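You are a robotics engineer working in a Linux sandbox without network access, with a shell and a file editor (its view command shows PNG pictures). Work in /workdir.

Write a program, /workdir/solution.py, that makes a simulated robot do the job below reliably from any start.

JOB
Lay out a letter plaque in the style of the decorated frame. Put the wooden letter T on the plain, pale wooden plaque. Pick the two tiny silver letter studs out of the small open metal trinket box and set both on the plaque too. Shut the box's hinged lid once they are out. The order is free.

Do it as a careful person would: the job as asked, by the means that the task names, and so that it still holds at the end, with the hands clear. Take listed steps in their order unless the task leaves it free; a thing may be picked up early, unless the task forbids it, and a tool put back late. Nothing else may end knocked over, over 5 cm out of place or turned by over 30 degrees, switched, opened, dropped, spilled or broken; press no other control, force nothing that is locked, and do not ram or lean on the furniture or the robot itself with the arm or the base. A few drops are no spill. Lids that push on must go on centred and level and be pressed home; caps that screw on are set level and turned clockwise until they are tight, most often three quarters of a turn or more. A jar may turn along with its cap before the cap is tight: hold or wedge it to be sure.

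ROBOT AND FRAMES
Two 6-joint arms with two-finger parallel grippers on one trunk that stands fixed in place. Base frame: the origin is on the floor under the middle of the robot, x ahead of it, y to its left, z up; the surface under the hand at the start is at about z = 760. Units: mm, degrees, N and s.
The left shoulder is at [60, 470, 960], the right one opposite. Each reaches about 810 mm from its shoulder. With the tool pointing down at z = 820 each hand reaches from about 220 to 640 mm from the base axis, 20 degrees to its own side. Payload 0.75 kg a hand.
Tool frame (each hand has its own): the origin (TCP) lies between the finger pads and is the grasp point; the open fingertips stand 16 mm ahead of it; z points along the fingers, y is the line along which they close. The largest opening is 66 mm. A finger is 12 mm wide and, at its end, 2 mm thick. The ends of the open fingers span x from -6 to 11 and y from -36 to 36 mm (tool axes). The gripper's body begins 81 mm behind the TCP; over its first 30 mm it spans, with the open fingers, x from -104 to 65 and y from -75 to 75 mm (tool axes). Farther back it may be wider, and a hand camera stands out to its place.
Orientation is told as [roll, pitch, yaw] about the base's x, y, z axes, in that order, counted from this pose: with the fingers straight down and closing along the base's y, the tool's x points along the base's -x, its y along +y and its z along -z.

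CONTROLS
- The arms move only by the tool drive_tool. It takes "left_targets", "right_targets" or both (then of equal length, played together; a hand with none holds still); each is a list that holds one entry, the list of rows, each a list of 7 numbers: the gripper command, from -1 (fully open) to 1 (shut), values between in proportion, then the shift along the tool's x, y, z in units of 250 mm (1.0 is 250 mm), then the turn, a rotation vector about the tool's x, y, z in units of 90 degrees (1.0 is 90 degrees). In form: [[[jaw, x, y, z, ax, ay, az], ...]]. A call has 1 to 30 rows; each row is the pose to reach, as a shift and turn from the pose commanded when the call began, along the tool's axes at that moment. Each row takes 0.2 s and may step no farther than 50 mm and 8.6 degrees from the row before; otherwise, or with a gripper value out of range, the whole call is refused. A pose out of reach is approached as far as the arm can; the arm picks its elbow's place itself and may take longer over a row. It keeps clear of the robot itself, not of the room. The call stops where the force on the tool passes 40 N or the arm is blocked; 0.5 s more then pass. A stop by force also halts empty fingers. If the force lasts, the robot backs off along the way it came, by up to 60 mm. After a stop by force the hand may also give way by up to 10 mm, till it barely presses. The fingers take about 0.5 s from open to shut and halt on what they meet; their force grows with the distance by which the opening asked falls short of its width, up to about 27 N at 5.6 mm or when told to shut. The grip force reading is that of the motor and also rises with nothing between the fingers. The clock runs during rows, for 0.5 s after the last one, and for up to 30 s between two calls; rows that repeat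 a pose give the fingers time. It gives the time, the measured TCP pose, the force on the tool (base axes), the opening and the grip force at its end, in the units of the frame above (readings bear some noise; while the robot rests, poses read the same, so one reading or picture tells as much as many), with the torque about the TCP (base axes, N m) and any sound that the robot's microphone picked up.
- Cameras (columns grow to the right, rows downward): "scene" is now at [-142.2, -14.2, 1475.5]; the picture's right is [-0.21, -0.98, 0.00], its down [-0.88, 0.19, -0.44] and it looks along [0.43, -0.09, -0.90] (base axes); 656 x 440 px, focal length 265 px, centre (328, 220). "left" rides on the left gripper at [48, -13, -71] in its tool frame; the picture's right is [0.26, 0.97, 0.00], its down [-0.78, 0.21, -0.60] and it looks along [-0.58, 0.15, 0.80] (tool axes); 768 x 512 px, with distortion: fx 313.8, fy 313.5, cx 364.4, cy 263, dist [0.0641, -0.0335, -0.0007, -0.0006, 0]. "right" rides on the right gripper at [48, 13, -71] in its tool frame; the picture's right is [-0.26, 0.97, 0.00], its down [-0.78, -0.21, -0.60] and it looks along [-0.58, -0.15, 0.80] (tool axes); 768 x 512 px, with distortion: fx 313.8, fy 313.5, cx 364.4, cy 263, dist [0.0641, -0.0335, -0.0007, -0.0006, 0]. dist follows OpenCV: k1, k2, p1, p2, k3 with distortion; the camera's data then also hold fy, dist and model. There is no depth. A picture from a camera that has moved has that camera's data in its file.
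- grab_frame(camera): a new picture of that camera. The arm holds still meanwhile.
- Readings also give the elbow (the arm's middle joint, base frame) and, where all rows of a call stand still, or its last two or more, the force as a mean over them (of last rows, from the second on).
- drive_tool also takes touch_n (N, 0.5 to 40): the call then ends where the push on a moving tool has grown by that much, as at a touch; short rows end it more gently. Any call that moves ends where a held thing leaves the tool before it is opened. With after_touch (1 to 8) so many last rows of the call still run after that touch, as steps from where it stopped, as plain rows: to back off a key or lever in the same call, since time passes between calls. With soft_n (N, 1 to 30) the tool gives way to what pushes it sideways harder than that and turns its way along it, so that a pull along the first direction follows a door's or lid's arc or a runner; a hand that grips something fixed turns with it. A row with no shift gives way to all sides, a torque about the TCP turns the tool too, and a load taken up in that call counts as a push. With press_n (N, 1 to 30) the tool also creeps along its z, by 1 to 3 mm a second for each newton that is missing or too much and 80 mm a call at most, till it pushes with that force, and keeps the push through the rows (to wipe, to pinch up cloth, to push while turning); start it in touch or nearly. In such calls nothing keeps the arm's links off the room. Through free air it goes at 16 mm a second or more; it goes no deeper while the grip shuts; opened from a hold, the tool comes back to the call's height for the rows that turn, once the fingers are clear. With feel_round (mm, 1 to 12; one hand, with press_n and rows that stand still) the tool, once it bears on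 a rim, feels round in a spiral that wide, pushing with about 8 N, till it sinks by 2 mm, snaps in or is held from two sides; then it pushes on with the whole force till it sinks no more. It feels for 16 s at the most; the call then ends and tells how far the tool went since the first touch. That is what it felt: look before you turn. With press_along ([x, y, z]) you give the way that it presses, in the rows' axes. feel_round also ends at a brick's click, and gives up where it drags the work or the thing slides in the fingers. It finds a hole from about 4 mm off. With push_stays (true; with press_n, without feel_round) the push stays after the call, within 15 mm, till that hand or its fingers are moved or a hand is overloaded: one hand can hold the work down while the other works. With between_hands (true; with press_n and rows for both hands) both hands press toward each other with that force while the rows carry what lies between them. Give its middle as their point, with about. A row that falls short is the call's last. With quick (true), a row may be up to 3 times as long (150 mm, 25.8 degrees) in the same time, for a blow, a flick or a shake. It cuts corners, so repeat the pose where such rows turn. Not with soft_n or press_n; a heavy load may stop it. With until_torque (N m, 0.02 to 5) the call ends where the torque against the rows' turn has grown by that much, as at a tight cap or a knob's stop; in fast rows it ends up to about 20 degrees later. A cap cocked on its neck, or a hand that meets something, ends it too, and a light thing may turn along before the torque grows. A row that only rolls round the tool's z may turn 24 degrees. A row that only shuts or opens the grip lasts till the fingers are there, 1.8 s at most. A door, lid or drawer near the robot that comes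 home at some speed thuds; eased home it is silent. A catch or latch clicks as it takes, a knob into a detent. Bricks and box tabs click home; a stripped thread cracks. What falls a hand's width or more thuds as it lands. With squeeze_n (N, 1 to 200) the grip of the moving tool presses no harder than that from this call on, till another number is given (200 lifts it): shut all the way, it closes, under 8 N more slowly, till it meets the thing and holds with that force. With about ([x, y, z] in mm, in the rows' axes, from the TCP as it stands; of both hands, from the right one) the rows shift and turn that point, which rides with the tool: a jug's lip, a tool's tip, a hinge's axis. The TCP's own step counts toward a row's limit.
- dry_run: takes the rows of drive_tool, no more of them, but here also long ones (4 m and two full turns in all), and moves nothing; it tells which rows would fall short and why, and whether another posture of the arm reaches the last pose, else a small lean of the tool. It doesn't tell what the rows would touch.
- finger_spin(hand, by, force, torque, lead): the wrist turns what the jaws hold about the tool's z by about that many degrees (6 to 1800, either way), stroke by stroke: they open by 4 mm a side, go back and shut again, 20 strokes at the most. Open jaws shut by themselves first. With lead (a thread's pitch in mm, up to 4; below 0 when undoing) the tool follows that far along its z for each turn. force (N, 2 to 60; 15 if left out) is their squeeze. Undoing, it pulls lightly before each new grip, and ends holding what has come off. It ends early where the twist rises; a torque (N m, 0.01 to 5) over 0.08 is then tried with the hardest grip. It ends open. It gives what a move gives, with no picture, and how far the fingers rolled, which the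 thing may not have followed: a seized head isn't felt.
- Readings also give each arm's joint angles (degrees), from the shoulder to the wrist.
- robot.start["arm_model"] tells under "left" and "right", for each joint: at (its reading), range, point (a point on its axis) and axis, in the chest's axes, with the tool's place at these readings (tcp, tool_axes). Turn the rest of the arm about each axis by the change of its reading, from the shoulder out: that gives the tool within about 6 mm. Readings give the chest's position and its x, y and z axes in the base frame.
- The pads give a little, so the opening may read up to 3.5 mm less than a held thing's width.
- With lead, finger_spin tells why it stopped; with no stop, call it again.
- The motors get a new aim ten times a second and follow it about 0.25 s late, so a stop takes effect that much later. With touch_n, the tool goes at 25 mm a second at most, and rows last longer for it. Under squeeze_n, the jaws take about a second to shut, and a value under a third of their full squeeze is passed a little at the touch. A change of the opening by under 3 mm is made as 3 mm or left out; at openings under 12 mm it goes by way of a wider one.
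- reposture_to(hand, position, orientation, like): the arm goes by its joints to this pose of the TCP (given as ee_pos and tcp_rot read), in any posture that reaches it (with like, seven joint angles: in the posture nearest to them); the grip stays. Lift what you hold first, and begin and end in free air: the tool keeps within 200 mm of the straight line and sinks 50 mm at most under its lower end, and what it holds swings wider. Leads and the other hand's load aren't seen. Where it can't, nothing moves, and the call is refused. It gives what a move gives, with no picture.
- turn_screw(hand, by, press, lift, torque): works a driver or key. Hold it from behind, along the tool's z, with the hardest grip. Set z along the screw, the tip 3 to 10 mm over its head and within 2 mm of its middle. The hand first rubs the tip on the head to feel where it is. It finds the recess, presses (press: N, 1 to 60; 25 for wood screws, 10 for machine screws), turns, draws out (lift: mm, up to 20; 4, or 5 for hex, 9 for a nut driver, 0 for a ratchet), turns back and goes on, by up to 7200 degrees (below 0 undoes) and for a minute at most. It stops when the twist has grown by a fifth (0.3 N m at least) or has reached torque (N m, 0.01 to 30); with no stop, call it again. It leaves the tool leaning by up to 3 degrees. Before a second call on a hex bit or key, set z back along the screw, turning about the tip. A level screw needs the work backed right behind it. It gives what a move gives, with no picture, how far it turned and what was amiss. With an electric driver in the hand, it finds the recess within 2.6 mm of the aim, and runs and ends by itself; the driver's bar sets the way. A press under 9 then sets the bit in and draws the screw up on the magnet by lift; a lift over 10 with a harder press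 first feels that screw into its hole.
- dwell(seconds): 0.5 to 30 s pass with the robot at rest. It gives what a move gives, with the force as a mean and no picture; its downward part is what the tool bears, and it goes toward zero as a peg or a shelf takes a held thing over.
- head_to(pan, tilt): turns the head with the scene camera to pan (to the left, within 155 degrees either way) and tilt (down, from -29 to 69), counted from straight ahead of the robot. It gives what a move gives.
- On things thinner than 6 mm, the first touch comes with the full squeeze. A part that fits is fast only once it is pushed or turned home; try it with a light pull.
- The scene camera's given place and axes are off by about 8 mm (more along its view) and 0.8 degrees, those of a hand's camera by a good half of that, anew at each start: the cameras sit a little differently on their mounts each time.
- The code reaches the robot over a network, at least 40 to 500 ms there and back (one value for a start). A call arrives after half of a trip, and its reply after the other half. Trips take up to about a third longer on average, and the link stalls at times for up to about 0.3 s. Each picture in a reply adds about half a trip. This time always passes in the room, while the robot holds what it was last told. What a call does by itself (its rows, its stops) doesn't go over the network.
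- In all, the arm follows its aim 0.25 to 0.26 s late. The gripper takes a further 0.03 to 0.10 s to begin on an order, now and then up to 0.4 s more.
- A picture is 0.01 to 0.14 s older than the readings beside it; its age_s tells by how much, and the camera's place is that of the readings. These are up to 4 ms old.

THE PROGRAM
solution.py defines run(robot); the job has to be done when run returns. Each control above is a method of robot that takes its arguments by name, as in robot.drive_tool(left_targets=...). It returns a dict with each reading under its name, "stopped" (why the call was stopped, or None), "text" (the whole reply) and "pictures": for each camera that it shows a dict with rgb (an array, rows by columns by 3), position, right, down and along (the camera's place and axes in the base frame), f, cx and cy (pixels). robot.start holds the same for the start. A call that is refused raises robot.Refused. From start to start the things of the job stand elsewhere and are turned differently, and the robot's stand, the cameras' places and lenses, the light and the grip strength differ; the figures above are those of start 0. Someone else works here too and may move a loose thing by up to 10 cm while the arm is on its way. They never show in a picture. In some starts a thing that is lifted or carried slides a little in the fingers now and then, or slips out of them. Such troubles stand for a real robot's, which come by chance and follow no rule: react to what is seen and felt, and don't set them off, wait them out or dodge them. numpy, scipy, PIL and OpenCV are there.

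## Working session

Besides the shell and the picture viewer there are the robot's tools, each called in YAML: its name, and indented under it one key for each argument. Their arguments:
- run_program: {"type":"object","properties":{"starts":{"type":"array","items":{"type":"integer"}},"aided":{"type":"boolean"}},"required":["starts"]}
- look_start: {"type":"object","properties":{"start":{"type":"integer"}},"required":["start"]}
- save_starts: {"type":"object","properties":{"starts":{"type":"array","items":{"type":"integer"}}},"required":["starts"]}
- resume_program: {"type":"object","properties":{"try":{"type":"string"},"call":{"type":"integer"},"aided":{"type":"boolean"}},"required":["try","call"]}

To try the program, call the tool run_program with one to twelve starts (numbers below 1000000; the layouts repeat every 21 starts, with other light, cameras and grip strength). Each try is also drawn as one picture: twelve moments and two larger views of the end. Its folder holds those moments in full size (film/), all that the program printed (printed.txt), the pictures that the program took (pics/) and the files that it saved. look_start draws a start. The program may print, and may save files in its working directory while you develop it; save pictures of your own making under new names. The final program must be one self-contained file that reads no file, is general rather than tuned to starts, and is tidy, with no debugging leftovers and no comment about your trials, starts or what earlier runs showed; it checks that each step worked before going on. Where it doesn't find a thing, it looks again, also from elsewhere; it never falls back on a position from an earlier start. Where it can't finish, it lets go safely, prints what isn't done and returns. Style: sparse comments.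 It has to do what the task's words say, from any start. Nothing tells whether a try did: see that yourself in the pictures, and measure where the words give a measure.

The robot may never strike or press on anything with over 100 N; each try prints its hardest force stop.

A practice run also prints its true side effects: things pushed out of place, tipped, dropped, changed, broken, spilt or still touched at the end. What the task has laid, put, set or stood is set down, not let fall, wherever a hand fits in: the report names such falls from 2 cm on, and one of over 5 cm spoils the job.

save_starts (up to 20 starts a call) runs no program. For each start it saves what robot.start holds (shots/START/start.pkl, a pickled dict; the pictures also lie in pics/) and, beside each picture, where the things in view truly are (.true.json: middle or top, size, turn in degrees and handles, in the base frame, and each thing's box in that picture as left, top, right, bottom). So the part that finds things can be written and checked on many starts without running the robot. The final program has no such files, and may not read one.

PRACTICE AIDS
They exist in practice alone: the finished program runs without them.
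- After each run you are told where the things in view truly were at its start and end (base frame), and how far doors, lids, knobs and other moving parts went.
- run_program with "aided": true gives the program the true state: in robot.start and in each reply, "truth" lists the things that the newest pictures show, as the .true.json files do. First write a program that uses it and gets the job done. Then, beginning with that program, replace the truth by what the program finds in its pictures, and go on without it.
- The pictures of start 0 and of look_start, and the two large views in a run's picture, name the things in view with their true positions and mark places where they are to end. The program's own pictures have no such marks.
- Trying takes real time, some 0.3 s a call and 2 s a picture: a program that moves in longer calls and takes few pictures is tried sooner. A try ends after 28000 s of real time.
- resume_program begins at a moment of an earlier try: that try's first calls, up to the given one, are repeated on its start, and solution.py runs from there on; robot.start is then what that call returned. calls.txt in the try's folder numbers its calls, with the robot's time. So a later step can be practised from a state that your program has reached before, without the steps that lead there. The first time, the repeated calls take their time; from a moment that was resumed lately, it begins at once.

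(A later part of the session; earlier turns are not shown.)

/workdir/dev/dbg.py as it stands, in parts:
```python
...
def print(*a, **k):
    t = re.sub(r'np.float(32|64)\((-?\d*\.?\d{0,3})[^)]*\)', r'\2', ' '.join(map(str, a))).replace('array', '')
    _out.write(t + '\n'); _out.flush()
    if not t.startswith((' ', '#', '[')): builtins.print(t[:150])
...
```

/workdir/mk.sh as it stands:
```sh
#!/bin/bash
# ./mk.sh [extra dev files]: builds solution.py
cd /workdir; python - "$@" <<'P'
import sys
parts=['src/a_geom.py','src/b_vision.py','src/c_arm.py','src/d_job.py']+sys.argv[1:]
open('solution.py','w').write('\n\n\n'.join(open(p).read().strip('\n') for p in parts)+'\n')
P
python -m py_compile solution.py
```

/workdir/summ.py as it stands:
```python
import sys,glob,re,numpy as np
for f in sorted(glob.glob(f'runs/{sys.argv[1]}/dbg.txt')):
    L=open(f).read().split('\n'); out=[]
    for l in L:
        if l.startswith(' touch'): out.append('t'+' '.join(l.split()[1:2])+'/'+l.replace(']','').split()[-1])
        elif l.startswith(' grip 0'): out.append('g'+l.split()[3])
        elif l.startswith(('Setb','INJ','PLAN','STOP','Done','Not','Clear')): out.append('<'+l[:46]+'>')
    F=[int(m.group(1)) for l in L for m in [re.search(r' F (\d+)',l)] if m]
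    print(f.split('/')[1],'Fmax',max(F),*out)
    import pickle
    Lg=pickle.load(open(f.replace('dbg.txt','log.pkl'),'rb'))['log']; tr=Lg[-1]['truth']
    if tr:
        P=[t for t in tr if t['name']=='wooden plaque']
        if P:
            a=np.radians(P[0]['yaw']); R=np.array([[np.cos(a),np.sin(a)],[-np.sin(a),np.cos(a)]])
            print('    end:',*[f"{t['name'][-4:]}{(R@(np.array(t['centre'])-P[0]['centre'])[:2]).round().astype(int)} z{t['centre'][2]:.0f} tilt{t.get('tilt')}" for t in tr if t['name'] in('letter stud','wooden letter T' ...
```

```bash
cd /workdir && python summ.py '030_*' | cut -c1-250; python - <<'P'
import glob
for d in ('029_start634','024_start424'):
    L=[l.split() for l in open(f'runs/{d}/calls.txt')]; t=0; out=[]
    for l in L:
        try: n,x=int(l[0]),float(l[1])
        except: print(l); continue
        out.append(f"\n[{n} pic]" if l[3]=='grab_frame' else f"{n}:{x-t:.1f}"); t=x
    print(d,' '.join(out[40:]))
P
```

```text
030_start634 Fmax 33 <Setback: the letter T is not where it was> t-1.1/-1.1 g15.0 t2.8/2.8 t-0.1/-0.1 g11.8 t1.2/1.7 t-0.1/-0.1 g11.8 t2.1/3. g0.0 t-2.1/-2.1 <Done.>
    end: er T[ 1 -4] z776 tilt0 stud[-34   4] z774 tilt0 stud[-30  24] z774 tilt0
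029_start634 41:1.9 42:1.8 43:1.5 44:1.6 45:1.6 46:1.5 47:1.5 48:1.6 49:1.6 50:1.5 51:1.9 52:2.2 53:4.0 
[54 pic] 55:1.9 56:1.8 57:1.5 58:1.5 59:1.6 60:1.5 61:1.6 62:1.5 63:1.5 64:1.5 65:1.2 66:3.3 67:2.0 68:3.4 
[69 pic] 70:3.6 71:5.1 72:5.8 73:2.5 
[74 pic] 75:3.6 
[76 pic] 77:2.9 78:3.4 79:2.1 
[80 pic] 81:2.0 
[82 pic] 83:1.8 84:1.7 85:1.5 86:1.5 87:1.6 88:1.5 89:1.5 90:1.9 91:2.0 92:3.6 93:3.1 
[94 pic] 95:1.9 96:1.9 97:1.5 98:1.7 99:1.5 100:1.6 101:2.7 102:3.4 103:2.1 104:1.8 
[105 pic] 106:3.6 
[107 pic] 108:2.9 109:1.7 110:2.3 
[111 pic] 112:1.9 
[113 pic] 114:1.8 115:1.7 116:1.6 117:1.5 118:1.5 119:1.6 120:1.5 121:2.0 122:1.9 123:5.0 124:2.5 
[125 pic] 126:2.0 127:1.7 128:1.6 129:1.5 130:1.5 131:1.6 132:2.2 133:3.4 134:1.9 135:5.2 
[136 pic] 137:3.7 
[138 pic] 139:2.0 
[140 pic] 141:2.7 142:3.1 143:2.0 144:2.0 145:6.6 146:1.7 147:1.6 148:1.6 149:1.6 150:1.5 151:1.6 152:3.2 153:2.1 154:2.8 
[155 pic] 156:3.1 
[157 pic] 158:3.4 159:5.8
024_start424 
[41 pic] 42:2.0 43:3.0 44:2.0 
[45 pic] 46:1.9 
[47 pic] 48:1.5 49:1.5 50:1.4 51:1.4 52:1.3 53:1.4 54:1.4 55:1.4 56:1.3 57:1.8 58:1.9 59:3.8 
[60 pic] 61:1.7 62:1.6 63:1.3 64:1.4 65:1.4 66:1.3 67:1.6 68:3.1 69:1.8 70:3.2 
[71 pic] 72:3.3 73:5.0 74:5.5 75:2.4 
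[76 pic] 77:3.4 
[78 pic] 79:2.8 80:3.1 81:2.0 
[82 pic] 83:1.8 
[84 pic] 85:1.6 86:1.5 87:1.4 88:1.4 89:1.3 90:1.4 91:1.4 92:1.7 93:1.8 94:3.4 95:2.8 
[96 pic] 97:1.8 98:1.6 99:1.4 100:1.3 101:1.4 102:1.3 103:1.4 104:2.6 105:3.2 106:2.0 107:1.5 
[108 pic] 109:3.4 
[110 pic] 111:2.4 112:1.7 113:2.0 
[114 pic] 115:1.8 
[116 pic] 117:1.6 118:1.5 119:1.4 120:1.4 121:1.4 122:1.3 123:1.4 124:1.3 125:1.8 126:1.8 127:4.1 128:3.2 
[129 pic] 130:1.7 131:1.4 132:1.4 133:1.4 134:1.3 135:1.4 136:1.4 137:2.6 138:3.2 139:1.3 140:1.8 141:3.8 
[142 pic] 143:3.5 
[144 pic] 145:1.7 
[146 pic] 147:2.5 148:3.0 149:1.7 150:1.8 151:6.4 152:1.5 153:1.4 154:1.4 155:1.3 156:1.4 157:1.4 158:1.4 159:3.0 160:1.9 161:2.6 
[162 pic] 163:2.8 
[164 pic] 165:3.4 166:5.5
```

```bash
cd /workdir && cat > solution.py <<'P'
def run(robot):
    s = robot.start
    print(s.get('stopped'), s['clock'], s['left_ee_pos'], s['left_wrist_force'], s['left_grip_width'])
P
```

```text
(no output)
```

resume_program:
  try: "029_start634"
  call: 65

```text
start 634: the program ran to its end; ended at 121 s after 0 calls; force stops 1, the hardest at 40 N; side effects: none; picture: runs/031_start634/film.png
truly, at the start (base frame, mm): wooden letter T middle [441.0, 177.0, 764.0], turned -155.0 degrees; wooden plaque middle [368.0, 41.0, 766.0], turned 6.0 degrees; letter stud middle [386.0, -86.0, 771.0], turned -90.0 degrees; letter stud middle [378.0, -111.0, 771.0], turned -90.0 degrees; trinket box lid middle [409.0, -55.0, 816.0], turned to 105.0 degrees (shut 0.0, open 105.0); trinket box middle [390.0, -100.0, 770.0], turned -90.0 degrees; pink craft mat middle [608.0, 50.0, 761.0], turned -103.0 degrees; chipboard scrap middle [551.0, 289.0, 761.0], turned -105.0 degrees; hole press lever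 middle [516.0, -360.0, 895.0], turned to -0.0 degrees (shut 0.0, open 30.0); sequin pot lid middle [643.0, 2.0, 778.0], turned -90.0 degrees; chipboard scrap middle [490.0, -151.0, 761.0], turned -65.0 degrees; chipboard scrap middle [616.0, 303.0, 761.0], turned -40.0 degrees; ink pad middle [540.0, 380.0, 768.0], turned -90.0 degrees; steel ruler middle [672.0, -3.0, 763.0], turned -103.0 degrees; decorated letter frame middle [722.0, 47.0, 830.0], turned -84.0 degrees; chipboard scrap middle [482.0, -280.0, 761.0], turned -20.0 degrees
truly, at the end (base frame, mm): wooden letter T middle [371.0, 40.0, 776.0], turned -174.0 degrees; wooden plaque middle [369.0, 40.0, 766.0], turned 6.0 degrees; letter stud middle [386.0, -86.0, 771.0], turned -90.0 degrees; letter stud middle [378.0, -111.0, 771.0], turned -90.0 degrees; trinket box lid middle [409.0, -55.0, 816.0], turned to 105.0 degrees (shut 0.0, open 105.0); trinket box middle [390.0, -100.0, 770.0], turned -90.0 degrees; chipboard scrap middle [490.0, -151.0, 761.0], turned -65.0 degrees; pink craft mat middle [608.0, 50.0, 761.0], turned -103.0 degrees; hole press lever middle [516.0, -360.0, 895.0], turned to -0.0 degrees (shut 0.0, open 30.0); sequin pot lid middle [643.0, 2.0, 778.0], turned -90.0 degrees; steel ruler middle [672.0, -3.0, 763.0], turned -103.0 degrees; chipboard scrap middle [551.0, 289.0, 761.0], turned -105.0 degrees; waxed backing card middle [580.0, -208.0, 760.0], turned -98.0 degrees; embosser crank middle [493.0, -640.0, 872.0], turned to 0.0 degrees (shut 0.0, open 720.0); hole press pin middle [565.0, -360.0, 830.0], slid to -0.0 (shut 0.0, open 22.0); chipboard scrap middle [482.0, -280.0, 761.0], turned -20.0 degrees
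truly, parts that move: trinket box lid turns from 0 (shut) to 105 (open) degrees: 105 at the start, 105 to 105 on the way, 105 at the end; hole press lever turns from 0 (shut) to 30 (open) degrees: -0 at the start, -0 to -0 on the way, -0 at the end; hole press pin slides from 0 (shut) to 22 (open) mm: -0 at the start, -0 to -0 on the way, -0 at the end; embosser crank turns from 0 (shut) to 720 (open) degrees: 0 at the start, 0 to 0 on the way, 0 at the end; right desk drawer slides from 0 (shut) to 320 (open) mm: 0 at the start, 0 to 0 on the way, 0 at the end; embosser bed slides from 0 (shut) to 120 (open) mm: 0 at the start, 0 to 0 on the way, 0 at the end
stopped in row 1 (left hand): the force on the tool passed its limit at 40 N (the readings are from after the stop); the commanded pose is now the measured one 120.3 [371.7, 36.4, 788.0] [-0.8, 0.6, -0.9] 29.8
```

```bash
cd /workdir && cp solution.py dev/probe.py && ./mk.sh && md5sum solution.py
```

```text
08e58e506c695f57476c9ec8bc0d1f0f  solution.py
```

run_program:
  starts: [639,641,642,643,644,646,647,648,649,650]

```text
start 639: the program ran to its end; ended at 258 s after 154 calls; force stops 0; side effects: none; picture: runs/032_start639/film.png
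truly, at the start (base frame, mm): wooden letter T middle [325.0, 200.0, 764.0], turned 140.0 degrees; wooden plaque middle [435.0, 57.0, 766.0], turned 1.0 degrees; letter stud middle [436.0, -136.0, 771.0], turned -90.0 degrees; letter stud middle [428.0, -161.0, 771.0], turned -90.0 degrees; trinket box lid middle [459.0, -105.0, 816.0], turned to 105.0 degrees (shut 0.0, open 105.0); trinket box middle [440.0, -150.0, 770.0], turned -90.0 degrees; chipboard scrap middle [540.0, -201.0, 761.0], turned -65.0 degrees; hole press lever middle [566.0, -410.0, 895.0], turned to -0.0 degrees (shut 0.0, open 30.0); chipboard scrap middle [532.0, -330.0, 761.0], turned -20.0 degrees; self-adhesive rose middle [620.0, -280.0, 766.0], turned -16.0 degrees; waxed backing card middle [630.0, -258.0, 760.0], turned -98.0 degrees; self-adhesive rose middle [640.0, -235.0, 766.0], turned -53.0 degrees; hole press pin middle [615.0, -410.0, 830.0], slid to -0.0 (shut 0.0, open 22.0); hole press middle [602.0, -410.0, 810.0], turned -90.0 degrees; chipboard scrap middle [731.0, -314.0, 761.0], turned -130.0 degrees; sequin pot lid middle [693.0, -48.0, 778.0], turned -90.0 degrees
truly, at the end (base frame, mm): wooden letter T middle [435.0, 58.0, 776.0], turned -178.0 degrees; wooden plaque middle [433.0, 59.0, 766.0], turned 1.0 degrees; letter stud middle [390.0, 51.0, 774.0], turned -73.0 degrees; trinket box lid middle [445.0, -150.0, 783.0], turned to -0.0 degrees (shut 0.0, open 105.0); hole press lever middle [566.0, -410.0, 895.0], turned to -0.0 degrees (shut 0.0, open 30.0); rubber stamp middle [550.0, 440.0, 774.0], turned -90.0 degrees; chipboard scrap middle [532.0, -330.0, 761.0], turned -20.0 degrees; hole press pin middle [615.0, -410.0, 830.0], slid to -0.0 (shut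 0.0, open 22.0); ink pad middle [590.0, 330.0, 768.0], turned -90.0 degrees; trinket box middle [445.0, -150.0, 770.0], turned -90.0 degrees; rubber stamp middle [605.0, 440.0, 774.0], turned -85.0 degrees; embosser crank middle [543.0, -690.0, 872.0], turned to 0.0 degrees (shut 0.0, open 720.0); hole press middle [602.0, -410.0, 810.0], turned -90.0 degrees; left desk drawer middle [432.0, 550.0, 653.0], slid to 0.0 (shut 0.0, open 320.0); right desk drawer middle [431.0, -550.0, 653.0], slid to 0.0 (shut 0.0, open 320.0); chipboard scrap middle [540.0, -201.0, 761.0], turned -65.0 degrees
truly, parts that move: trinket box lid turns from 0 (shut) to 105 (open) degrees: 105 at the start, -0 to 105 on the way, -0 at the end; hole press lever turns from 0 (shut) to 30 (open) degrees: -0 at the start, -0 to -0 on the way, -0 at the end; hole press pin slides from 0 (shut) to 22 (open) mm: -0 at the start, -0 to -0 on the way, -0 at the end; embosser crank turns from 0 (shut) to 720 (open) degrees: 0 at the start, 0 to 0 on the way, 0 at the end; right desk drawer slides from 0 (shut) to 320 (open) mm: 0 at the start, 0 to 0 on the way, 0 at the end; left desk drawer slides from 0 (shut) to 320 (open) mm: 0 at the start, 0 to 0 on the way, 0 at the end; middle desk drawer slides from 0 (shut) to 320 (open) mm: 0 at the start, 0 to 0 on the way, 0 at the end; pencil box lid turns from 0 (shut) to 100 (open) degrees: -0 at the start, -0 to -0 on the way, -0 at the end
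Done.

start 641: the program ran to its end; ended at 289 s after 155 calls; force stops 0; side effects: none; picture: runs/032_start641/film.png
truly, at the start (base frame, mm): wooden letter T middle [373.0, 117.0, 764.0], turned -113.0 degrees; wooden plaque middle [461.0, -33.0, 766.0], turned -3.0 degrees; letter stud middle [486.0, -186.0, 771.0], turned -90.0 degrees; letter stud middle [478.0, -211.0, 771.0], turned -90.0 degrees; trinket box lid middle [509.0, -155.0, 816.0], turned to 105.0 degrees (shut 0.0, open 105.0); trinket box middle [490.0, -200.0, 770.0], turned -90.0 degrees; hole press lever middle [616.0, -460.0, 895.0], turned to -0.0 degrees (shut 0.0, open 30.0); chipboard scrap middle [590.0, -251.0, 761.0], turned -65.0 degrees; chipboard scrap middle [582.0, -380.0, 761.0], turned -20.0 degrees; chipboard scrap middle [651.0, 189.0, 761.0], turned -105.0 degrees; hole press pin middle [665.0, -460.0, 830.0], slid to -0.0 (shut 0.0, open 22.0); middle desk drawer middle [481.0, -50.0, 653.0], slid to 0.0 (shut 0.0, open 320.0); self-adhesive rose middle [670.0, -330.0, 766.0], turned -16.0 degrees; ink pad middle [640.0, 280.0, 768.0], turned -90.0 degrees; waxed backing card middle [680.0, -308.0, 760.0], turned -98.0 degrees; hole press middle [652.0, -460.0, 810.0], turned -90.0 degrees
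truly, at the end (base frame, mm): wooden letter T middle [447.0, -34.0, 776.0], turned 177.0 degrees; wooden plaque middle [460.0, -32.0, 766.0], turned -3.0 degrees; letter stud middle [487.0, -22.0, 774.0], turned -122.0 degrees; letter stud middle [491.0, -48.0, 774.0], turned -121.0 degrees; trinket box lid middle [498.0, -199.0, 783.0], turned to -0.0 degrees (shut 0.0, open 105.0); hole press lever middle [616.0, -460.0, 895.0], turned to -0.0 degrees (shut 0.0, open 30.0); trinket box middle [498.0, -199.0, 770.0], turned -88.0 degrees; chipboard scrap middle [582.0, -380.0, 761.0], turned -20.0 degrees; rubber stamp middle [600.0, 390.0, 774.0], turned -90.0 degrees; hole press pin middle [665.0, -460.0, 830.0], slid to -0.0 (shut 0.0, open 22.0); chipboard scrap middle [590.0, -251.0, 761.0], turned -65.0 degrees; left desk drawer middle [482.0, 500.0, 653.0], slid to 0.0 (shut 0.0, open 320.0); rubber stamp middle [655.0, 390.0, 774.0], turned -85.0 degrees; hole press middle [652.0, -460.0, 810.0], turned -90.0 degrees; ink pad middle [640.0, 280.0, 768.0], turned -90.0 degrees
truly, parts that move: trinket box lid turns from 0 (shut) to 105 (open) degrees: 105 at the start, -0 to 105 on the way, -0 at the end; hole press lever turns from 0 (shut) to 30 (open) degrees: -0 at the start, -0 to -0 on the way, -0 at the end; hole press pin slides from 0 (shut) to 22 (open) mm: -0 at the start, -0 to -0 on the way, -0 at the end; middle desk drawer slides from 0 (shut) to 320 (open) mm: 0 at the start, 0 to 0 on the way, 0 at the end; left desk drawer slides from 0 (shut) to 320 (open) mm: 0 at the start, 0 to 0 on the way, 0 at the end; right desk drawer slides from 0 (shut) to 320 (open) mm: 0 at the start, 0 to 0 on the way, 0 at the end
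Done.

start 642: the program ran to its end; ended at 278 s after 159 calls; force stops 0; side effects: none; picture: runs/032_start642/film.png
truly, at the start (base frame, mm): wooden letter T middle [491.0, 198.0, 764.0], turned 162.0 degrees; wooden plaque middle [349.0, 147.0, 766.0], turned 99.0 degrees; letter stud middle [436.0, -86.0, 771.0], turned -90.0 degrees; letter stud middle [428.0, -111.0, 771.0], turned -90.0 degrees; trinket box lid middle [459.0, -55.0, 816.0], turned to 105.0 degrees (shut 0.0, open 105.0); trinket box middle [440.0, -100.0, 770.0], turned -90.0 degrees; hole press lever middle [566.0, -360.0, 895.0], turned to -0.0 degrees (shut 0.0, open 30.0); chipboard scrap middle [540.0, -151.0, 761.0], turned -65.0 degrees; chipboard scrap middle [532.0, -280.0, 761.0], turned -20.0 degrees; self-adhesive rose middle [620.0, -230.0, 766.0], turned -16.0 degrees; hole press pin middle [615.0, -360.0, 830.0], slid to -0.0 (shut 0.0, open 22.0); waxed backing card middle [630.0, -208.0, 760.0], turned -98.0 degrees; self-adhesive rose middle [640.0, -185.0, 766.0], turned -53.0 degrees; hole press middle [602.0, -360.0, 810.0], turned -90.0 degrees; middle desk drawer middle [431.0, 50.0, 653.0], slid to 0.0 (shut 0.0, open 320.0); chipboard scrap middle [601.0, 289.0, 761.0], turned -105.0 degrees
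truly, at the end (base frame, mm): wooden letter T middle [347.0, 149.0, 776.0], turned 99.0 degrees; wooden plaque middle [348.0, 148.0, 766.0], turned 99.0 degrees; letter stud middle [360.0, 125.0, 774.0], turned -102.0 degrees; letter stud middle [345.0, 106.0, 774.0], turned -72.0 degrees; trinket box lid middle [448.0, -101.0, 783.0], turned to -0.0 degrees (shut 0.0, open 105.0); hole press lever middle [566.0, -360.0, 895.0], turned to -0.0 degrees (shut 0.0, open 30.0); embosser crank middle [543.0, -640.0, 872.0], turned to 0.0 degrees (shut 0.0, open 720.0); rubber stamp middle [550.0, 490.0, 774.0], turned -90.0 degrees; hole press pin middle [615.0, -360.0, 830.0], slid to -0.0 (shut 0.0, open 22.0); ink pad middle [590.0, 380.0, 768.0], turned -90.0 degrees; chipboard scrap middle [532.0, -280.0, 761.0], turned -20.0 degrees; hole press middle [602.0, -360.0, 810.0], turned -90.0 degrees; rubber stamp middle [605.0, 490.0, 774.0], turned -85.0 degrees; right desk drawer middle [431.0, -500.0, 653.0], slid to 0.0 (shut 0.0, open 320.0); embosser bed middle [625.0, -578.0, 798.0], slid to 0.0 (shut 0.0, open 120.0); chipboard scrap middle [601.0, 289.0, 761.0], turned -105.0 degrees
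truly, parts that move: trinket box lid turns from 0 (shut) to 105 (open) degrees: 105 at the start, -0 to 105 on the way, -0 at the end; hole press lever turns from 0 (shut) to 30 (open) degrees: -0 at the start, -0 to -0 on the way, -0 at the end; hole press pin slides from 0 (shut) to 22 (open) mm: -0 at the start, -0 to -0 on the way, -0 at the end; middle desk drawer slides from 0 (shut) to 320 (open) mm: 0 at the start, 0 to 0 on the way, 0 at the end; embosser crank turns from 0 (shut) to 720 (open) degrees: 0 at the start, 0 to 0 on the way, 0 at the end; right desk drawer slides from 0 (shut) to 320 (open) mm: 0 at the start, 0 to 0 on the way, 0 at the end; embosser bed slides from 0 (shut) to 120 (open) mm: 0 at the start, 0 to 0 on the way, 0 at the end; left desk drawer slides from 0 (shut) to 320 (open) mm: 0 at the start, 0 to 0 on the way, 0 at the end
Done.

start 643: the program ran to its end; ended at 300 s after 160 calls; force stops 0; side effects: none; picture: runs/032_start643/film.png
truly, at the start (base frame, mm): wooden letter T middle [412.0, 191.0, 764.0], turned 36.0 degrees; wooden plaque middle [359.0, 27.0, 766.0], turned 58.0 degrees; letter stud middle [386.0, -86.0, 771.0], turned -90.0 degrees; letter stud middle [378.0, -111.0, 771.0], turned -90.0 degrees; trinket box lid middle [409.0, -55.0, 816.0], turned to 105.0 degrees (shut 0.0, open 105.0); trinket box middle [390.0, -100.0, 770.0], turned -90.0 degrees; hole press lever middle [516.0, -360.0, 895.0], turned to -0.0 degrees (shut 0.0, open 30.0); chipboard scrap middle [490.0, -151.0, 761.0], turned -65.0 degrees; chipboard scrap middle [482.0, -280.0, 761.0], turned -20.0 degrees; self-adhesive rose middle [570.0, -230.0, 766.0], turned -16.0 degrees; hole press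 pin middle [565.0, -360.0, 830.0], slid to -0.0 (shut 0.0, open 22.0); self-adhesive rose middle [590.0, -185.0, 766.0], turned -53.0 degrees; waxed backing card middle [580.0, -208.0, 760.0], turned -98.0 degrees; middle desk drawer middle [381.0, 50.0, 653.0], slid to 0.0 (shut 0.0, open 320.0); hole press middle [552.0, -360.0, 810.0], turned -90.0 degrees; pink craft mat middle [608.0, 50.0, 761.0], turned -103.0 degrees
truly, at the end (base frame, mm): wooden letter T middle [362.0, 28.0, 776.0], turned 58.0 degrees; wooden plaque middle [362.0, 28.0, 766.0], turned 58.0 degrees; letter stud middle [343.0, -2.0, 774.0], turned -139.0 degrees; letter stud middle [379.0, 66.0, 774.0], turned -107.0 degrees; trinket box lid middle [394.0, -99.0, 783.0], turned to -0.0 degrees (shut 0.0, open 105.0); hole press lever middle [516.0, -360.0, 895.0], turned to -0.0 degrees (shut 0.0, open 30.0); rubber stamp middle [500.0, 490.0, 774.0], turned -90.0 degrees; hole press pin middle [565.0, -360.0, 830.0], slid to -0.0 (shut 0.0, open 22.0); embosser crank middle [493.0, -640.0, 872.0], turned to 0.0 degrees (shut 0.0, open 720.0); chipboard scrap middle [482.0, -280.0, 761.0], turned -20.0 degrees; ink pad middle [540.0, 380.0, 768.0], turned -90.0 degrees; hole press middle [552.0, -360.0, 810.0], turned -90.0 degrees; rubber stamp middle [555.0, 490.0, 774.0], turned -85.0 degrees; right desk drawer middle [381.0, -500.0, 653.0], slid to 0.0 (shut 0.0, open 320.0); embosser bed middle [575.0, -578.0, 798.0], slid to 0.0 (shut 0.0, open 120.0); chipboard scrap middle [551.0, 289.0, 761.0], turned -105.0 degrees
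truly, parts that move: trinket box lid turns from 0 (shut) to 105 (open) degrees: 105 at the start, -0 to 105 on the way, -0 at the end; hole press lever turns from 0 (shut) to 30 (open) degrees: -0 at the start, -0 to -0 on the way, -0 at the end; hole press pin slides from 0 (shut) to 22 (open) mm: -0 at the start, -0 to -0 on the way, -0 at the end; middle desk drawer slides from 0 (shut) to 320 (open) mm: 0 at the start, 0 to 0 on the way, 0 at the end; embosser crank turns from 0 (shut) to 720 (open) degrees: 0 at the start, 0 to 0 on the way, 0 at the end; embosser bed slides from 0 (shut) to 120 (open) mm: 0 at the start, 0 to 0 on the way, 0 at the end; left desk drawer slides from 0 (shut) to 320 (open) mm: 0 at the start, 0 to 0 on the way, 0 at the end; roller yoke slides from 0 (shut) to 3 (open) mm: -0 at the start, -0 to -0 on the way, -0 at the end
Done.

start 644: the program ran to its end; ended at 296 s after 165 calls; force stops 0; side effects: none; picture: runs/032_start644/film.png
truly, at the start (base frame, mm): wooden letter T middle [327.0, 164.0, 764.0], turned 68.0 degrees; wooden plaque middle [368.0, -52.0, 766.0], turned 0.0 degrees; letter stud middle [436.0, -136.0, 771.0], turned -90.0 degrees; letter stud middle [428.0, -161.0, 771.0], turned -90.0 degrees; trinket box lid middle [459.0, -105.0, 816.0], turned to 105.0 degrees (shut 0.0, open 105.0); hole press lever middle [566.0, -410.0, 895.0], turned to -0.0 degrees (shut 0.0, open 30.0); trinket box middle [440.0, -150.0, 770.0], turned -90.0 degrees; chipboard scrap middle [532.0, -330.0, 761.0], turned -20.0 degrees; chipboard scrap middle [540.0, -201.0, 761.0], turned -65.0 degrees; hole press pin middle [615.0, -410.0, 830.0], slid to -0.0 (shut 0.0, open 22.0); self-adhesive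 rose middle [620.0, -280.0, 766.0], turned -16.0 degrees; waxed backing card middle [630.0, -258.0, 760.0], turned -98.0 degrees; hole press middle [602.0, -410.0, 810.0], turned -90.0 degrees; self-adhesive rose middle [640.0, -235.0, 766.0], turned -53.0 degrees; middle desk drawer middle [431.0, 0.0, 653.0], slid to 0.0 (shut 0.0, open 320.0); pink craft mat middle [658.0, 0.0, 761.0], turned -103.0 degrees
truly, at the end (base frame, mm): wooden letter T middle [366.0, -50.0, 776.0], turned 0.0 degrees; wooden plaque middle [364.0, -49.0, 766.0], turned 0.0 degrees; letter stud middle [333.0, -50.0, 774.0], turned -139.0 degrees; letter stud middle [394.0, -54.0, 774.0], turned -142.0 degrees; trinket box lid middle [451.0, -149.0, 783.0], turned to -0.0 degrees (shut 0.0, open 105.0); hole press lever middle [566.0, -410.0, 895.0], turned to -0.0 degrees (shut 0.0, open 30.0); rubber stamp middle [550.0, 440.0, 774.0], turned -90.0 degrees; chipboard scrap middle [532.0, -330.0, 761.0], turned -20.0 degrees; hole press pin middle [615.0, -410.0, 830.0], slid to -0.0 (shut 0.0, open 22.0); ink pad middle [590.0, 330.0, 768.0], turned -90.0 degrees; trinket box middle [451.0, -149.0, 770.0], turned -89.0 degrees; hole press middle [602.0, -410.0, 810.0], turned -90.0 degrees; rubber stamp middle [605.0, 440.0, 774.0], turned -85.0 degrees; embosser crank middle [543.0, -690.0, 872.0], turned to 0.0 degrees (shut 0.0, open 720.0); chipboard scrap middle [540.0, -201.0, 761.0], turned -65.0 degrees; left desk drawer middle [432.0, 550.0, 653.0], slid to 0.0 (shut 0.0, open 320.0)
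truly, parts that move: trinket box lid turns from 0 (shut) to 105 (open) degrees: 105 at the start, -0 to 105 on the way, -0 at the end; hole press lever turns from 0 (shut) to 30 (open) degrees: -0 at the start, -0 to -0 on the way, -0 at the end; hole press pin slides from 0 (shut) to 22 (open) mm: -0 at the start, -0 to -0 on the way, -0 at the end; middle desk drawer slides from 0 (shut) to 320 (open) mm: 0 at the start, 0 to 0 on the way, 0 at the end; embosser crank turns from 0 (shut) to 720 (open) degrees: 0 at the start, 0 to 0 on the way, 0 at the end; left desk drawer slides from 0 (shut) to 320 (open) mm: 0 at the start, 0 to 0 on the way, 0 at the end; right desk drawer slides from 0 (shut) to 320 (open) mm: 0 at the start, 0 to 0 on the way, 0 at the end
Done.

start 646: the program ran to its end; ended at 296 s after 172 calls; force stops 0; side effects: none; picture: runs/032_start646/film.png
truly, at the start (base frame, mm): wooden letter T middle [449.0, 250.0, 764.0], turned -37.0 degrees; wooden plaque middle [406.0, 15.0, 766.0], turned 166.0 degrees; letter stud middle [436.0, -86.0, 771.0], turned -90.0 degrees; letter stud middle [428.0, -111.0, 771.0], turned -90.0 degrees; trinket box lid middle [459.0, -55.0, 816.0], turned to 105.0 degrees (shut 0.0, open 105.0); trinket box middle [440.0, -100.0, 770.0], turned -90.0 degrees; hole press lever middle [566.0, -360.0, 895.0], turned to -0.0 degrees (shut 0.0, open 30.0); chipboard scrap middle [540.0, -151.0, 761.0], turned -65.0 degrees; chipboard scrap middle [532.0, -279.0, 761.0], turned -20.0 degrees; hole press pin middle [615.0, -360.0, 830.0], slid to -0.0 (shut 0.0, open 22.0); self-adhesive rose middle [620.0, -230.0, 766.0], turned -16.0 degrees; waxed backing card middle [630.0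, -207.0, 760.0], turned -98.0 degrees; self-adhesive rose middle [640.0, -185.0, 766.0], turned -53.0 degrees; hole press middle [603.0, -360.0, 810.0], turned -90.0 degrees; middle desk drawer middle [431.0, 50.0, 653.0], slid to 0.0 (shut 0.0, open 320.0); chipboard scrap middle [601.0, 289.0, 761.0], turned -105.0 degrees
truly, at the end (base frame, mm): wooden letter T middle [407.0, 17.0, 776.0], turned -14.0 degrees; wooden plaque middle [406.0, 19.0, 766.0], turned 166.0 degrees; letter stud middle [373.0, 25.0, 774.0], turned -113.0 degrees; letter stud middle [367.0, -1.0, 774.0], turned -47.0 degrees; trinket box lid middle [445.0, -99.0, 783.0], turned to -0.0 degrees (shut 0.0, open 105.0); hole press lever middle [566.0, -360.0, 895.0], turned to -0.0 degrees (shut 0.0, open 30.0); embosser crank middle [543.0, -640.0, 872.0], turned to 0.0 degrees (shut 0.0, open 720.0); rubber stamp middle [550.0, 490.0, 774.0], turned -90.0 degrees; hole press pin middle [615.0, -360.0, 830.0], slid to -0.0 (shut 0.0, open 22.0); chipboard scrap middle [532.0, -279.0, 761.0], turned -20.0 degrees; ink pad middle [590.0, 380.0, 768.0], turned -90.0 degrees; right desk drawer middle [431.0, -500.0, 653.0], slid to 0.0 (shut 0.0, open 320.0); hole press middle [603.0, -360.0, 810.0], turned -90.0 degrees; rubber stamp middle [605.0, 490.0, 774.0], turned -85.0 degrees; chipboard scrap middle [601.0, 289.0, 761.0], turned -105.0 degrees; embosser bed middle [625.0, -578.0, 798.0], slid to 0.0 (shut 0.0, open 120.0)
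truly, parts that move: trinket box lid turns from 0 (shut) to 105 (open) degrees: 105 at the start, -0 to 105 on the way, -0 at the end; hole press lever turns from 0 (shut) to 30 (open) degrees: -0 at the start, -0 to -0 on the way, -0 at the end; hole press pin slides from 0 (shut) to 22 (open) mm: -0 at the start, -0 to -0 on the way, -0 at the end; middle desk drawer slides from 0 (shut) to 320 (open) mm: 0 at the start, 0 to 0 on the way, 0 at the end; embosser crank turns from 0 (shut) to 720 (open) degrees: 0 at the start, 0 to 0 on the way, 0 at the end; right desk drawer slides from 0 (shut) to 320 (open) mm: 0 at the start, 0 to 0 on the way, 0 at the end; embosser bed slides from 0 (shut) to 120 (open) mm: 0 at the start, 0 to 0 on the way, 0 at the end; roller yoke slides from 0 (shut) to 3 (open) mm: -0 at the start, -0 to -0 on the way, -0 at the end
Done.

start 647: the program ran to its end; ended at 263 s after 153 calls; force stops 0; side effects: none; picture: runs/032_start647/film.png
truly, at the start (base frame, mm): wooden letter T middle [467.0, 201.0, 764.0], turned 20.0 degrees; wooden plaque middle [341.0, 10.0, 766.0], turned 1.0 degrees; letter stud middle [436.0, -136.0, 771.0], turned -90.0 degrees; letter stud middle [428.0, -161.0, 771.0], turned -90.0 degrees; trinket box lid middle [459.0, -105.0, 816.0], turned to 105.0 degrees (shut 0.0, open 105.0); trinket box middle [440.0, -150.0, 770.0], turned -90.0 degrees; middle desk drawer middle [431.0, 0.0, 653.0], slid to 0.0 (shut 0.0, open 320.0); hole press lever middle [566.0, -410.0, 895.0], turned to -0.0 degrees (shut 0.0, open 30.0); chipboard scrap middle [601.0, 239.0, 761.0], turned -105.0 degrees; chipboard scrap middle [540.0, -201.0, 761.0], turned -65.0 degrees; pink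 craft mat middle [658.0, 0.0, 761.0], turned -103.0 degrees; chipboard scrap middle [532.0, -330.0, 761.0], turned -20.0 degrees; ink pad middle [590.0, 330.0, 768.0], turned -90.0 degrees; sequin pot lid middle [693.0, -48.0, 778.0], turned -90.0 degrees; sequin pot middle [693.0, -48.0, 769.0], turned -90.0 degrees; chipboard scrap middle [666.0, 253.0, 761.0], turned -40.0 degrees
truly, at the end (base frame, mm): wooden letter T middle [337.0, 11.0, 776.0], turned 1.0 degrees; wooden plaque middle [337.0, 12.0, 766.0], turned 1.0 degrees; letter stud middle [306.0, 4.0, 774.0], turned -165.0 degrees; letter stud middle [364.0, 6.0, 774.0], turned -137.0 degrees; trinket box lid middle [446.0, -151.0, 783.0], turned to -0.0 degrees (shut 0.0, open 105.0); hole press lever middle [566.0, -410.0, 895.0], turned to -0.0 degrees (shut 0.0, open 30.0); rubber stamp middle [550.0, 440.0, 774.0], turned -90.0 degrees; chipboard scrap middle [532.0, -330.0, 761.0], turned -20.0 degrees; hole press pin middle [615.0, -410.0, 830.0], slid to -0.0 (shut 0.0, open 22.0); ink pad middle [590.0, 330.0, 768.0], turned -90.0 degrees; rubber stamp middle [605.0, 440.0, 774.0], turned -85.0 degrees; embosser crank middle [543.0, -690.0, 872.0], turned to 0.0 degrees (shut 0.0, open 720.0); trinket box middle [446.0, -151.0, 770.0], turned -91.0 degrees; hole press middle [602.0, -410.0, 810.0], turned -90.0 degrees; left desk drawer middle [432.0, 550.0, 653.0], slid to 0.0 (shut 0.0, open 320.0); right desk drawer middle [431.0, -550.0, 653.0], slid to 0.0 (shut 0.0, open 320.0)
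truly, parts that move: trinket box lid turns from 0 (shut) to 105 (open) degrees: 105 at the start, -0 to 105 on the way, -0 at the end; middle desk drawer slides from 0 (shut) to 320 (open) mm: 0 at the start, 0 to 0 on the way, 0 at the end; hole press lever turns from 0 (shut) to 30 (open) degrees: -0 at the start, -0 to -0 on the way, -0 at the end; hole press pin slides from 0 (shut) to 22 (open) mm: -0 at the start, -0 to -0 on the way, -0 at the end; embosser crank turns from 0 (shut) to 720 (open) degrees: 0 at the start, 0 to 0 on the way, 0 at the end; right desk drawer slides from 0 (shut) to 320 (open) mm: 0 at the start, 0 to 0 on the way, 0 at the end; left desk drawer slides from 0 (shut) to 320 (open) mm: 0 at the start, 0 to 0 on the way, 0 at the end
Done.

start 648: the program ran to its end; ended at 273 s after 157 calls; force stops 0; side effects: none; picture: runs/032_start648/film.png
truly, at the start (base frame, mm): wooden letter T middle [427.0, 199.0, 764.0], turned -121.0 degrees; wooden plaque middle [394.0, 60.0, 766.0], turned -23.0 degrees; letter stud middle [436.0, -136.0, 771.0], turned -90.0 degrees; letter stud middle [428.0, -161.0, 771.0], turned -90.0 degrees; trinket box lid middle [459.0, -105.0, 816.0], turned to 105.0 degrees (shut 0.0, open 105.0); trinket box middle [440.0, -150.0, 770.0], turned -90.0 degrees; chipboard scrap middle [601.0, 239.0, 761.0], turned -105.0 degrees; ink pad middle [590.0, 330.0, 768.0], turned -90.0 degrees; middle desk drawer middle [431.0, 0.0, 653.0], slid to 0.0 (shut 0.0, open 320.0); chipboard scrap middle [666.0, 253.0, 761.0], turned -40.0 degrees; chipboard scrap middle [540.0, -201.0, 761.0], turned -65.0 degrees; pink craft mat middle [658.0, 0.0, 761.0], turned -103.0 degrees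; hole press lever middle [566.0, -410.0, 895.0], turned to -0.0 degrees (shut 0.0, open 30.0); rubber stamp middle [550.0, 440.0, 774.0], turned -90.0 degrees; chipboard scrap middle [532.0, -330.0, 761.0], turned -20.0 degrees; rubber stamp middle [605.0, 440.0, 774.0], turned -85.0 degrees
truly, at the end (base frame, mm): wooden letter T middle [396.0, 61.0, 776.0], turned 157.0 degrees; wooden plaque middle [397.0, 60.0, 766.0], turned -23.0 degrees; letter stud middle [367.0, 75.0, 774.0], turned -106.0 degrees; letter stud middle [429.0, 46.0, 774.0], turned -81.0 degrees; trinket box lid middle [449.0, -150.0, 783.0], turned to -0.0 degrees (shut 0.0, open 105.0); hole press lever middle [566.0, -410.0, 895.0], turned to -0.0 degrees (shut 0.0, open 30.0); rubber stamp middle [550.0, 440.0, 774.0], turned -90.0 degrees; chipboard scrap middle [532.0, -330.0, 761.0], turned -20.0 degrees; hole press pin middle [615.0, -410.0, 830.0], slid to -0.0 (shut 0.0, open 22.0); ink pad middle [590.0, 330.0, 768.0], turned -90.0 degrees; trinket box middle [449.0, -150.0, 770.0], turned -89.0 degrees; hole press middle [602.0, -410.0, 810.0], turned -90.0 degrees; rubber stamp middle [605.0, 440.0, 774.0], turned -85.0 degrees; right desk drawer middle [431.0, -550.0, 653.0], slid to 0.0 (shut 0.0, open 320.0); left desk drawer middle [432.0, 550.0, 653.0], slid to 0.0 (shut 0.0, open 320.0); chipboard scrap middle [540.0, -201.0, 761.0], turned -65.0 degrees
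truly, parts that move: trinket box lid turns from 0 (shut) to 105 (open) degrees: 105 at the start, -0 to 105 on the way, -0 at the end; middle desk drawer slides from 0 (shut) to 320 (open) mm: 0 at the start, 0 to 0 on the way, 0 at the end; hole press lever turns from 0 (shut) to 30 (open) degrees: -0 at the start, -0 to -0 on the way, -0 at the end; left desk drawer slides from 0 (shut) to 320 (open) mm: 0 at the start, 0 to 0 on the way, 0 at the end; hole press pin slides from 0 (shut) to 22 (open) mm: -0 at the start, -0 to -0 on the way, -0 at the end; embosser crank turns from 0 (shut) to 720 (open) degrees: 0 at the start, 0 to 0 on the way, 0 at the end; right desk drawer slides from 0 (shut) to 320 (open) mm: 0 at the start, 0 to 0 on the way, 0 at the end
Done.

start 649: the program ran to its end; ended at 376 s after 178 calls; force stops 0; side effects: none; picture: runs/032_start649/film.png
truly, at the start (base frame, mm): wooden letter T middle [414.0, 204.0, 764.0], turned -133.0 degrees; wooden plaque middle [373.0, -26.0, 766.0], turned -37.0 degrees; letter stud middle [436.0, -136.0, 771.0], turned -90.0 degrees; letter stud middle [428.0, -161.0, 771.0], turned -90.0 degrees; trinket box lid middle [459.0, -105.0, 816.0], turned to 105.0 degrees (shut 0.0, open 105.0); trinket box middle [440.0, -150.0, 770.0], turned -90.0 degrees; hole press lever middle [566.0, -410.0, 895.0], turned to -0.0 degrees (shut 0.0, open 30.0); chipboard scrap middle [540.0, -201.0, 761.0], turned -65.0 degrees; chipboard scrap middle [532.0, -330.0, 761.0], turned -20.0 degrees; middle desk drawer middle [431.0, 0.0, 653.0], slid to 0.0 (shut 0.0, open 320.0); hole press pin middle [615.0, -410.0, 830.0], slid to -0.0 (shut 0.0, open 22.0); chipboard scrap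 middle [601.0, 239.0, 761.0], turned -105.0 degrees; self-adhesive rose middle [620.0, -280.0, 766.0], turned -16.0 degrees; pink craft mat middle [658.0, 0.0, 761.0], turned -103.0 degrees; waxed backing card middle [630.0, -258.0, 760.0], turned -98.0 degrees; self-adhesive rose middle [640.0, -235.0, 766.0], turned -53.0 degrees
truly, at the end (base frame, mm): wooden letter T middle [358.0, -14.0, 776.0], turned 143.0 degrees; wooden plaque middle [372.0, -24.0, 766.0], turned -38.0 degrees; letter stud middle [400.0, -31.0, 774.0], turned -120.0 degrees; letter stud middle [385.0, -46.0, 774.0], turned -110.0 degrees; trinket box lid middle [446.0, -151.0, 783.0], turned to -0.0 degrees (shut 0.0, open 105.0); hole press lever middle [566.0, -410.0, 895.0], turned to -0.0 degrees (shut 0.0, open 30.0); rubber stamp middle [550.0, 440.0, 774.0], turned -90.0 degrees; chipboard scrap middle [532.0, -330.0, 761.0], turned -20.0 degrees; hole press pin middle [615.0, -410.0, 830.0], slid to -0.0 (shut 0.0, open 22.0); trinket box middle [446.0, -151.0, 770.0], turned -91.0 degrees; ink pad middle [590.0, 330.0, 768.0], turned -90.0 degrees; hole press middle [602.0, -410.0, 810.0], turned -90.0 degrees; rubber stamp middle [605.0, 440.0, 774.0], turned -85.0 degrees; left desk drawer middle [432.0, 550.0, 653.0], slid to 0.0 (shut 0.0, open 320.0); right desk drawer middle [431.0, -550.0, 653.0], slid to 0.0 (shut 0.0, open 320.0); chipboard scrap middle [540.0, -201.0, 761.0], turned -65.0 degrees
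truly, parts that move: trinket box lid turns from 0 (shut) to 105 (open) degrees: 105 at the start, -0 to 105 on the way, -0 at the end; hole press lever turns from 0 (shut) to 30 (open) degrees: -0 at the start, -0 to -0 on the way, -0 at the end; middle desk drawer slides from 0 (shut) to 320 (open) mm: 0 at the start, 0 to 0 on the way, 0 at the end; hole press pin slides from 0 (shut) to 22 (open) mm: -0 at the start, -0 to -0 on the way, -0 at the end; embosser crank turns from 0 (shut) to 720 (open) degrees: 0 at the start, 0 to 0 on the way, 0 at the end; left desk drawer slides from 0 (shut) to 320 (open) mm: 0 at the start, 0 to 0 on the way, 0 at the end; right desk drawer slides from 0 (shut) to 320 (open) mm: 0 at the start, 0 to 0 on the way, 0 at the end
Setback: the letter T is not where it was
Done.

start 650: the program ran to its end; ended at 338 s after 173 calls; force stops 0; side effects: none; picture: runs/032_start650/film.png
truly, at the start (base frame, mm): wooden letter T middle [355.0, 194.0, 764.0], turned 106.0 degrees; wooden plaque middle [347.0, -22.0, 766.0], turned 146.0 degrees; letter stud middle [386.0, -136.0, 771.0], turned -90.0 degrees; letter stud middle [378.0, -161.0, 771.0], turned -90.0 degrees; trinket box lid middle [409.0, -105.0, 816.0], turned to 105.0 degrees (shut 0.0, open 105.0); hole press lever middle [516.0, -410.0, 895.0], turned to -0.0 degrees (shut 0.0, open 30.0); hole press pin middle [565.0, -410.0, 830.0], slid to -0.0 (shut 0.0, open 22.0); chipboard scrap middle [482.0, -330.0, 761.0], turned -20.0 degrees; hole press middle [552.0, -410.0, 810.0], turned -90.0 degrees; self-adhesive rose middle [570.0, -280.0, 766.0], turned -16.0 degrees; chipboard scrap middle [490.0, -201.0, 761.0], turned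 -65.0 degrees; waxed backing card middle [580.0, -258.0, 760.0], turned -98.0 degrees; self-adhesive rose middle [590.0, -235.0, 766.0], turned -53.0 degrees; trinket box middle [390.0, -150.0, 770.0], turned -90.0 degrees; chipboard scrap middle [681.0, -314.0, 761.0], turned -130.0 degrees; pencil box lid middle [727.0, -198.0, 806.0], turned to -0.0 degrees (shut 0.0, open 100.0)
truly, at the end (base frame, mm): wooden letter T middle [345.0, -19.0, 776.0], turned 147.0 degrees; wooden plaque middle [344.0, -19.0, 766.0], turned 146.0 degrees; letter stud middle [371.0, -31.0, 774.0], turned -138.0 degrees; trinket box lid middle [393.0, -149.0, 783.0], turned to -0.0 degrees (shut 0.0, open 105.0); hole press lever middle [516.0, -410.0, 895.0], turned to -0.0 degrees (shut 0.0, open 30.0); rubber stamp middle [500.0, 440.0, 774.0], turned -90.0 degrees; hole press pin middle [565.0, -410.0, 830.0], slid to -0.0 (shut 0.0, open 22.0); chipboard scrap middle [482.0, -330.0, 761.0], turned -20.0 degrees; embosser crank middle [493.0, -690.0, 872.0], turned to 0.0 degrees (shut 0.0, open 720.0); ink pad middle [540.0, 330.0, 768.0], turned -90.0 degrees; hole press middle [552.0, -410.0, 810.0], turned -90.0 degrees; rubber stamp middle [555.0, 440.0, 774.0], turned -85.0 degrees; right desk drawer middle [381.0, -550.0, 653.0], slid to 0.0 (shut 0.0, open 320.0); embosser bed middle [575.0, -628.0, 798.0], slid to 0.0 (shut 0.0, open 120.0); chipboard scrap middle [551.0, 239.0, 761.0], turned -105.0 degrees; trinket box middle [393.0, -149.0, 770.0], turned -91.0 degrees
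truly, parts that move: trinket box lid turns from 0 (shut) to 105 (open) degrees: 105 at the start, -0 to 105 on the way, -0 at the end; hole press lever turns from 0 (shut) to 30 (open) degrees: -0 at the start, -0 to -0 on the way, -0 at the end; hole press pin slides from 0 (shut) to 22 (open) mm: -0 at the start, -0 to -0 on the way, -0 at the end; pencil box lid turns from 0 (shut) to 100 (open) degrees: -0 at the start, -0 to -0 on the way, -0 at the end; embosser crank turns from 0 (shut) to 720 (open) degrees: 0 at the start, 0 to 0 on the way, 0 at the end; middle desk drawer slides from 0 (shut) to 320 (open) mm: 0 at the start, 0 to 0 on the way, 0 at the end; left desk drawer slides from 0 (shut) to 320 (open) mm: 0 at the start, 0 to 0 on the way, 0 at the end; right desk drawer slides from 0 (shut) to 320 (open) mm: 0 at the start, 0 to 0 on the way, 0 at the end
Setback: the letter T is not where it was
Done.
```

```bash
cd /workdir && md5sum solution.py solution_v14.py && ls runs | tail -8 && ls runs/032_* && cat lastpics.py && cat ends.py && wc solution.py
```

```text
08e58e506c695f57476c9ec8bc0d1f0f  solution.py
08e58e506c695f57476c9ec8bc0d1f0f  solution_v14.py
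032_start642
032_start643
032_start644
032_start646
032_start647
032_start648
032_start649
032_start650
runs/032_start639:
calls.txt
film
film.png
pics
printed.txt
solution.py

runs/032_start641:
calls.txt
film
film.png
pics
printed.txt
solution.py

runs/032_start642:
calls.txt
film
film.png
pics
printed.txt
solution.py

runs/032_start643:
calls.txt
film
film.png
pics
printed.txt
solution.py

runs/032_start644:
calls.txt
film
film.png
pics
printed.txt
solution.py

runs/032_start646:
calls.txt
film
film.png
pics
printed.txt
solution.py

runs/032_start647:
calls.txt
film
film.png
pics
printed.txt
solution.py

runs/032_start648:
calls.txt
film
film.png
pics
printed.txt
solution.py

runs/032_start649:
calls.txt
film
film.png
pics
printed.txt
solution.py

runs/032_start650:
calls.txt
film
film.png
pics
printed.txt
solution.py
import sys,glob,cv2
from sheet import sheet
D=sorted(d for p in sys.argv[1:] for d in glob.glob('runs/'+p))
sheet([cv2.imread(sorted(glob.glob(d+'/pics/*_right.png'))[-1])[20:330,150:600] for d in D],4,'v/s.png',.8,[d[-3:] for d in D])
import sys,numpy as np
exec(open('src/a_geom.py').read()+open('src/b_vision.py').read())
def check(n,T,P,*S):
    T=np.array([T[0],T[1],T[2]+90,772.]); P=np.array([*P,760.])
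    c=[at_height(T,0)+turn(UP*T[2])@np.r_[k,0] for k in LETTER.corners]
    print(n,'T in by %.0f'%min(PLAQUE.inside(P,p) for p in c),'| studs in by',[round(PLAQUE.inside(P,s)-6.5) for s in S],'off T',[round(-LETTER.inside(T,s)-6.5) for s in S],'apart',round(gap(*S)-13))
if __name__=='__main__':
    check(431,(461,-34,177),(460,-33,-3),(426,-29),(497,-20))
    check(437,(339,14,0),(338,10,0),(308,12),(366,9))
    check(438,(395,57,157),(393,61,-23),(367,76),(428,44))
    check(439,(359,-15,143),(370,-23,-37),(394,-41),(404,-14))
    check(440,(340,-18,-33),(350,-24,146),(366,-40),(390,-28))
    check(420,(370,34,-139),(371,34,41),(346,22),(386,72))
    check(421,(439,-69,50),(437,-65,-131),(462,-52),(424,-94))
    check(422,(483,22,55),(481,24,55),(439,0),(469,0))
    check(423,(341,86,53),(338,88,53),(325,57),(367,111))
    check(424,(367,35,-174),(366,41,6),(332,40),(334,63))
    check(425,(335,71,-81),(334,74,-81),(335,41),(319,101))
    check(426,(284,38,164),(283,40,-16),(252,49),(310,35))
 1067  6305 49676 solution.py
```

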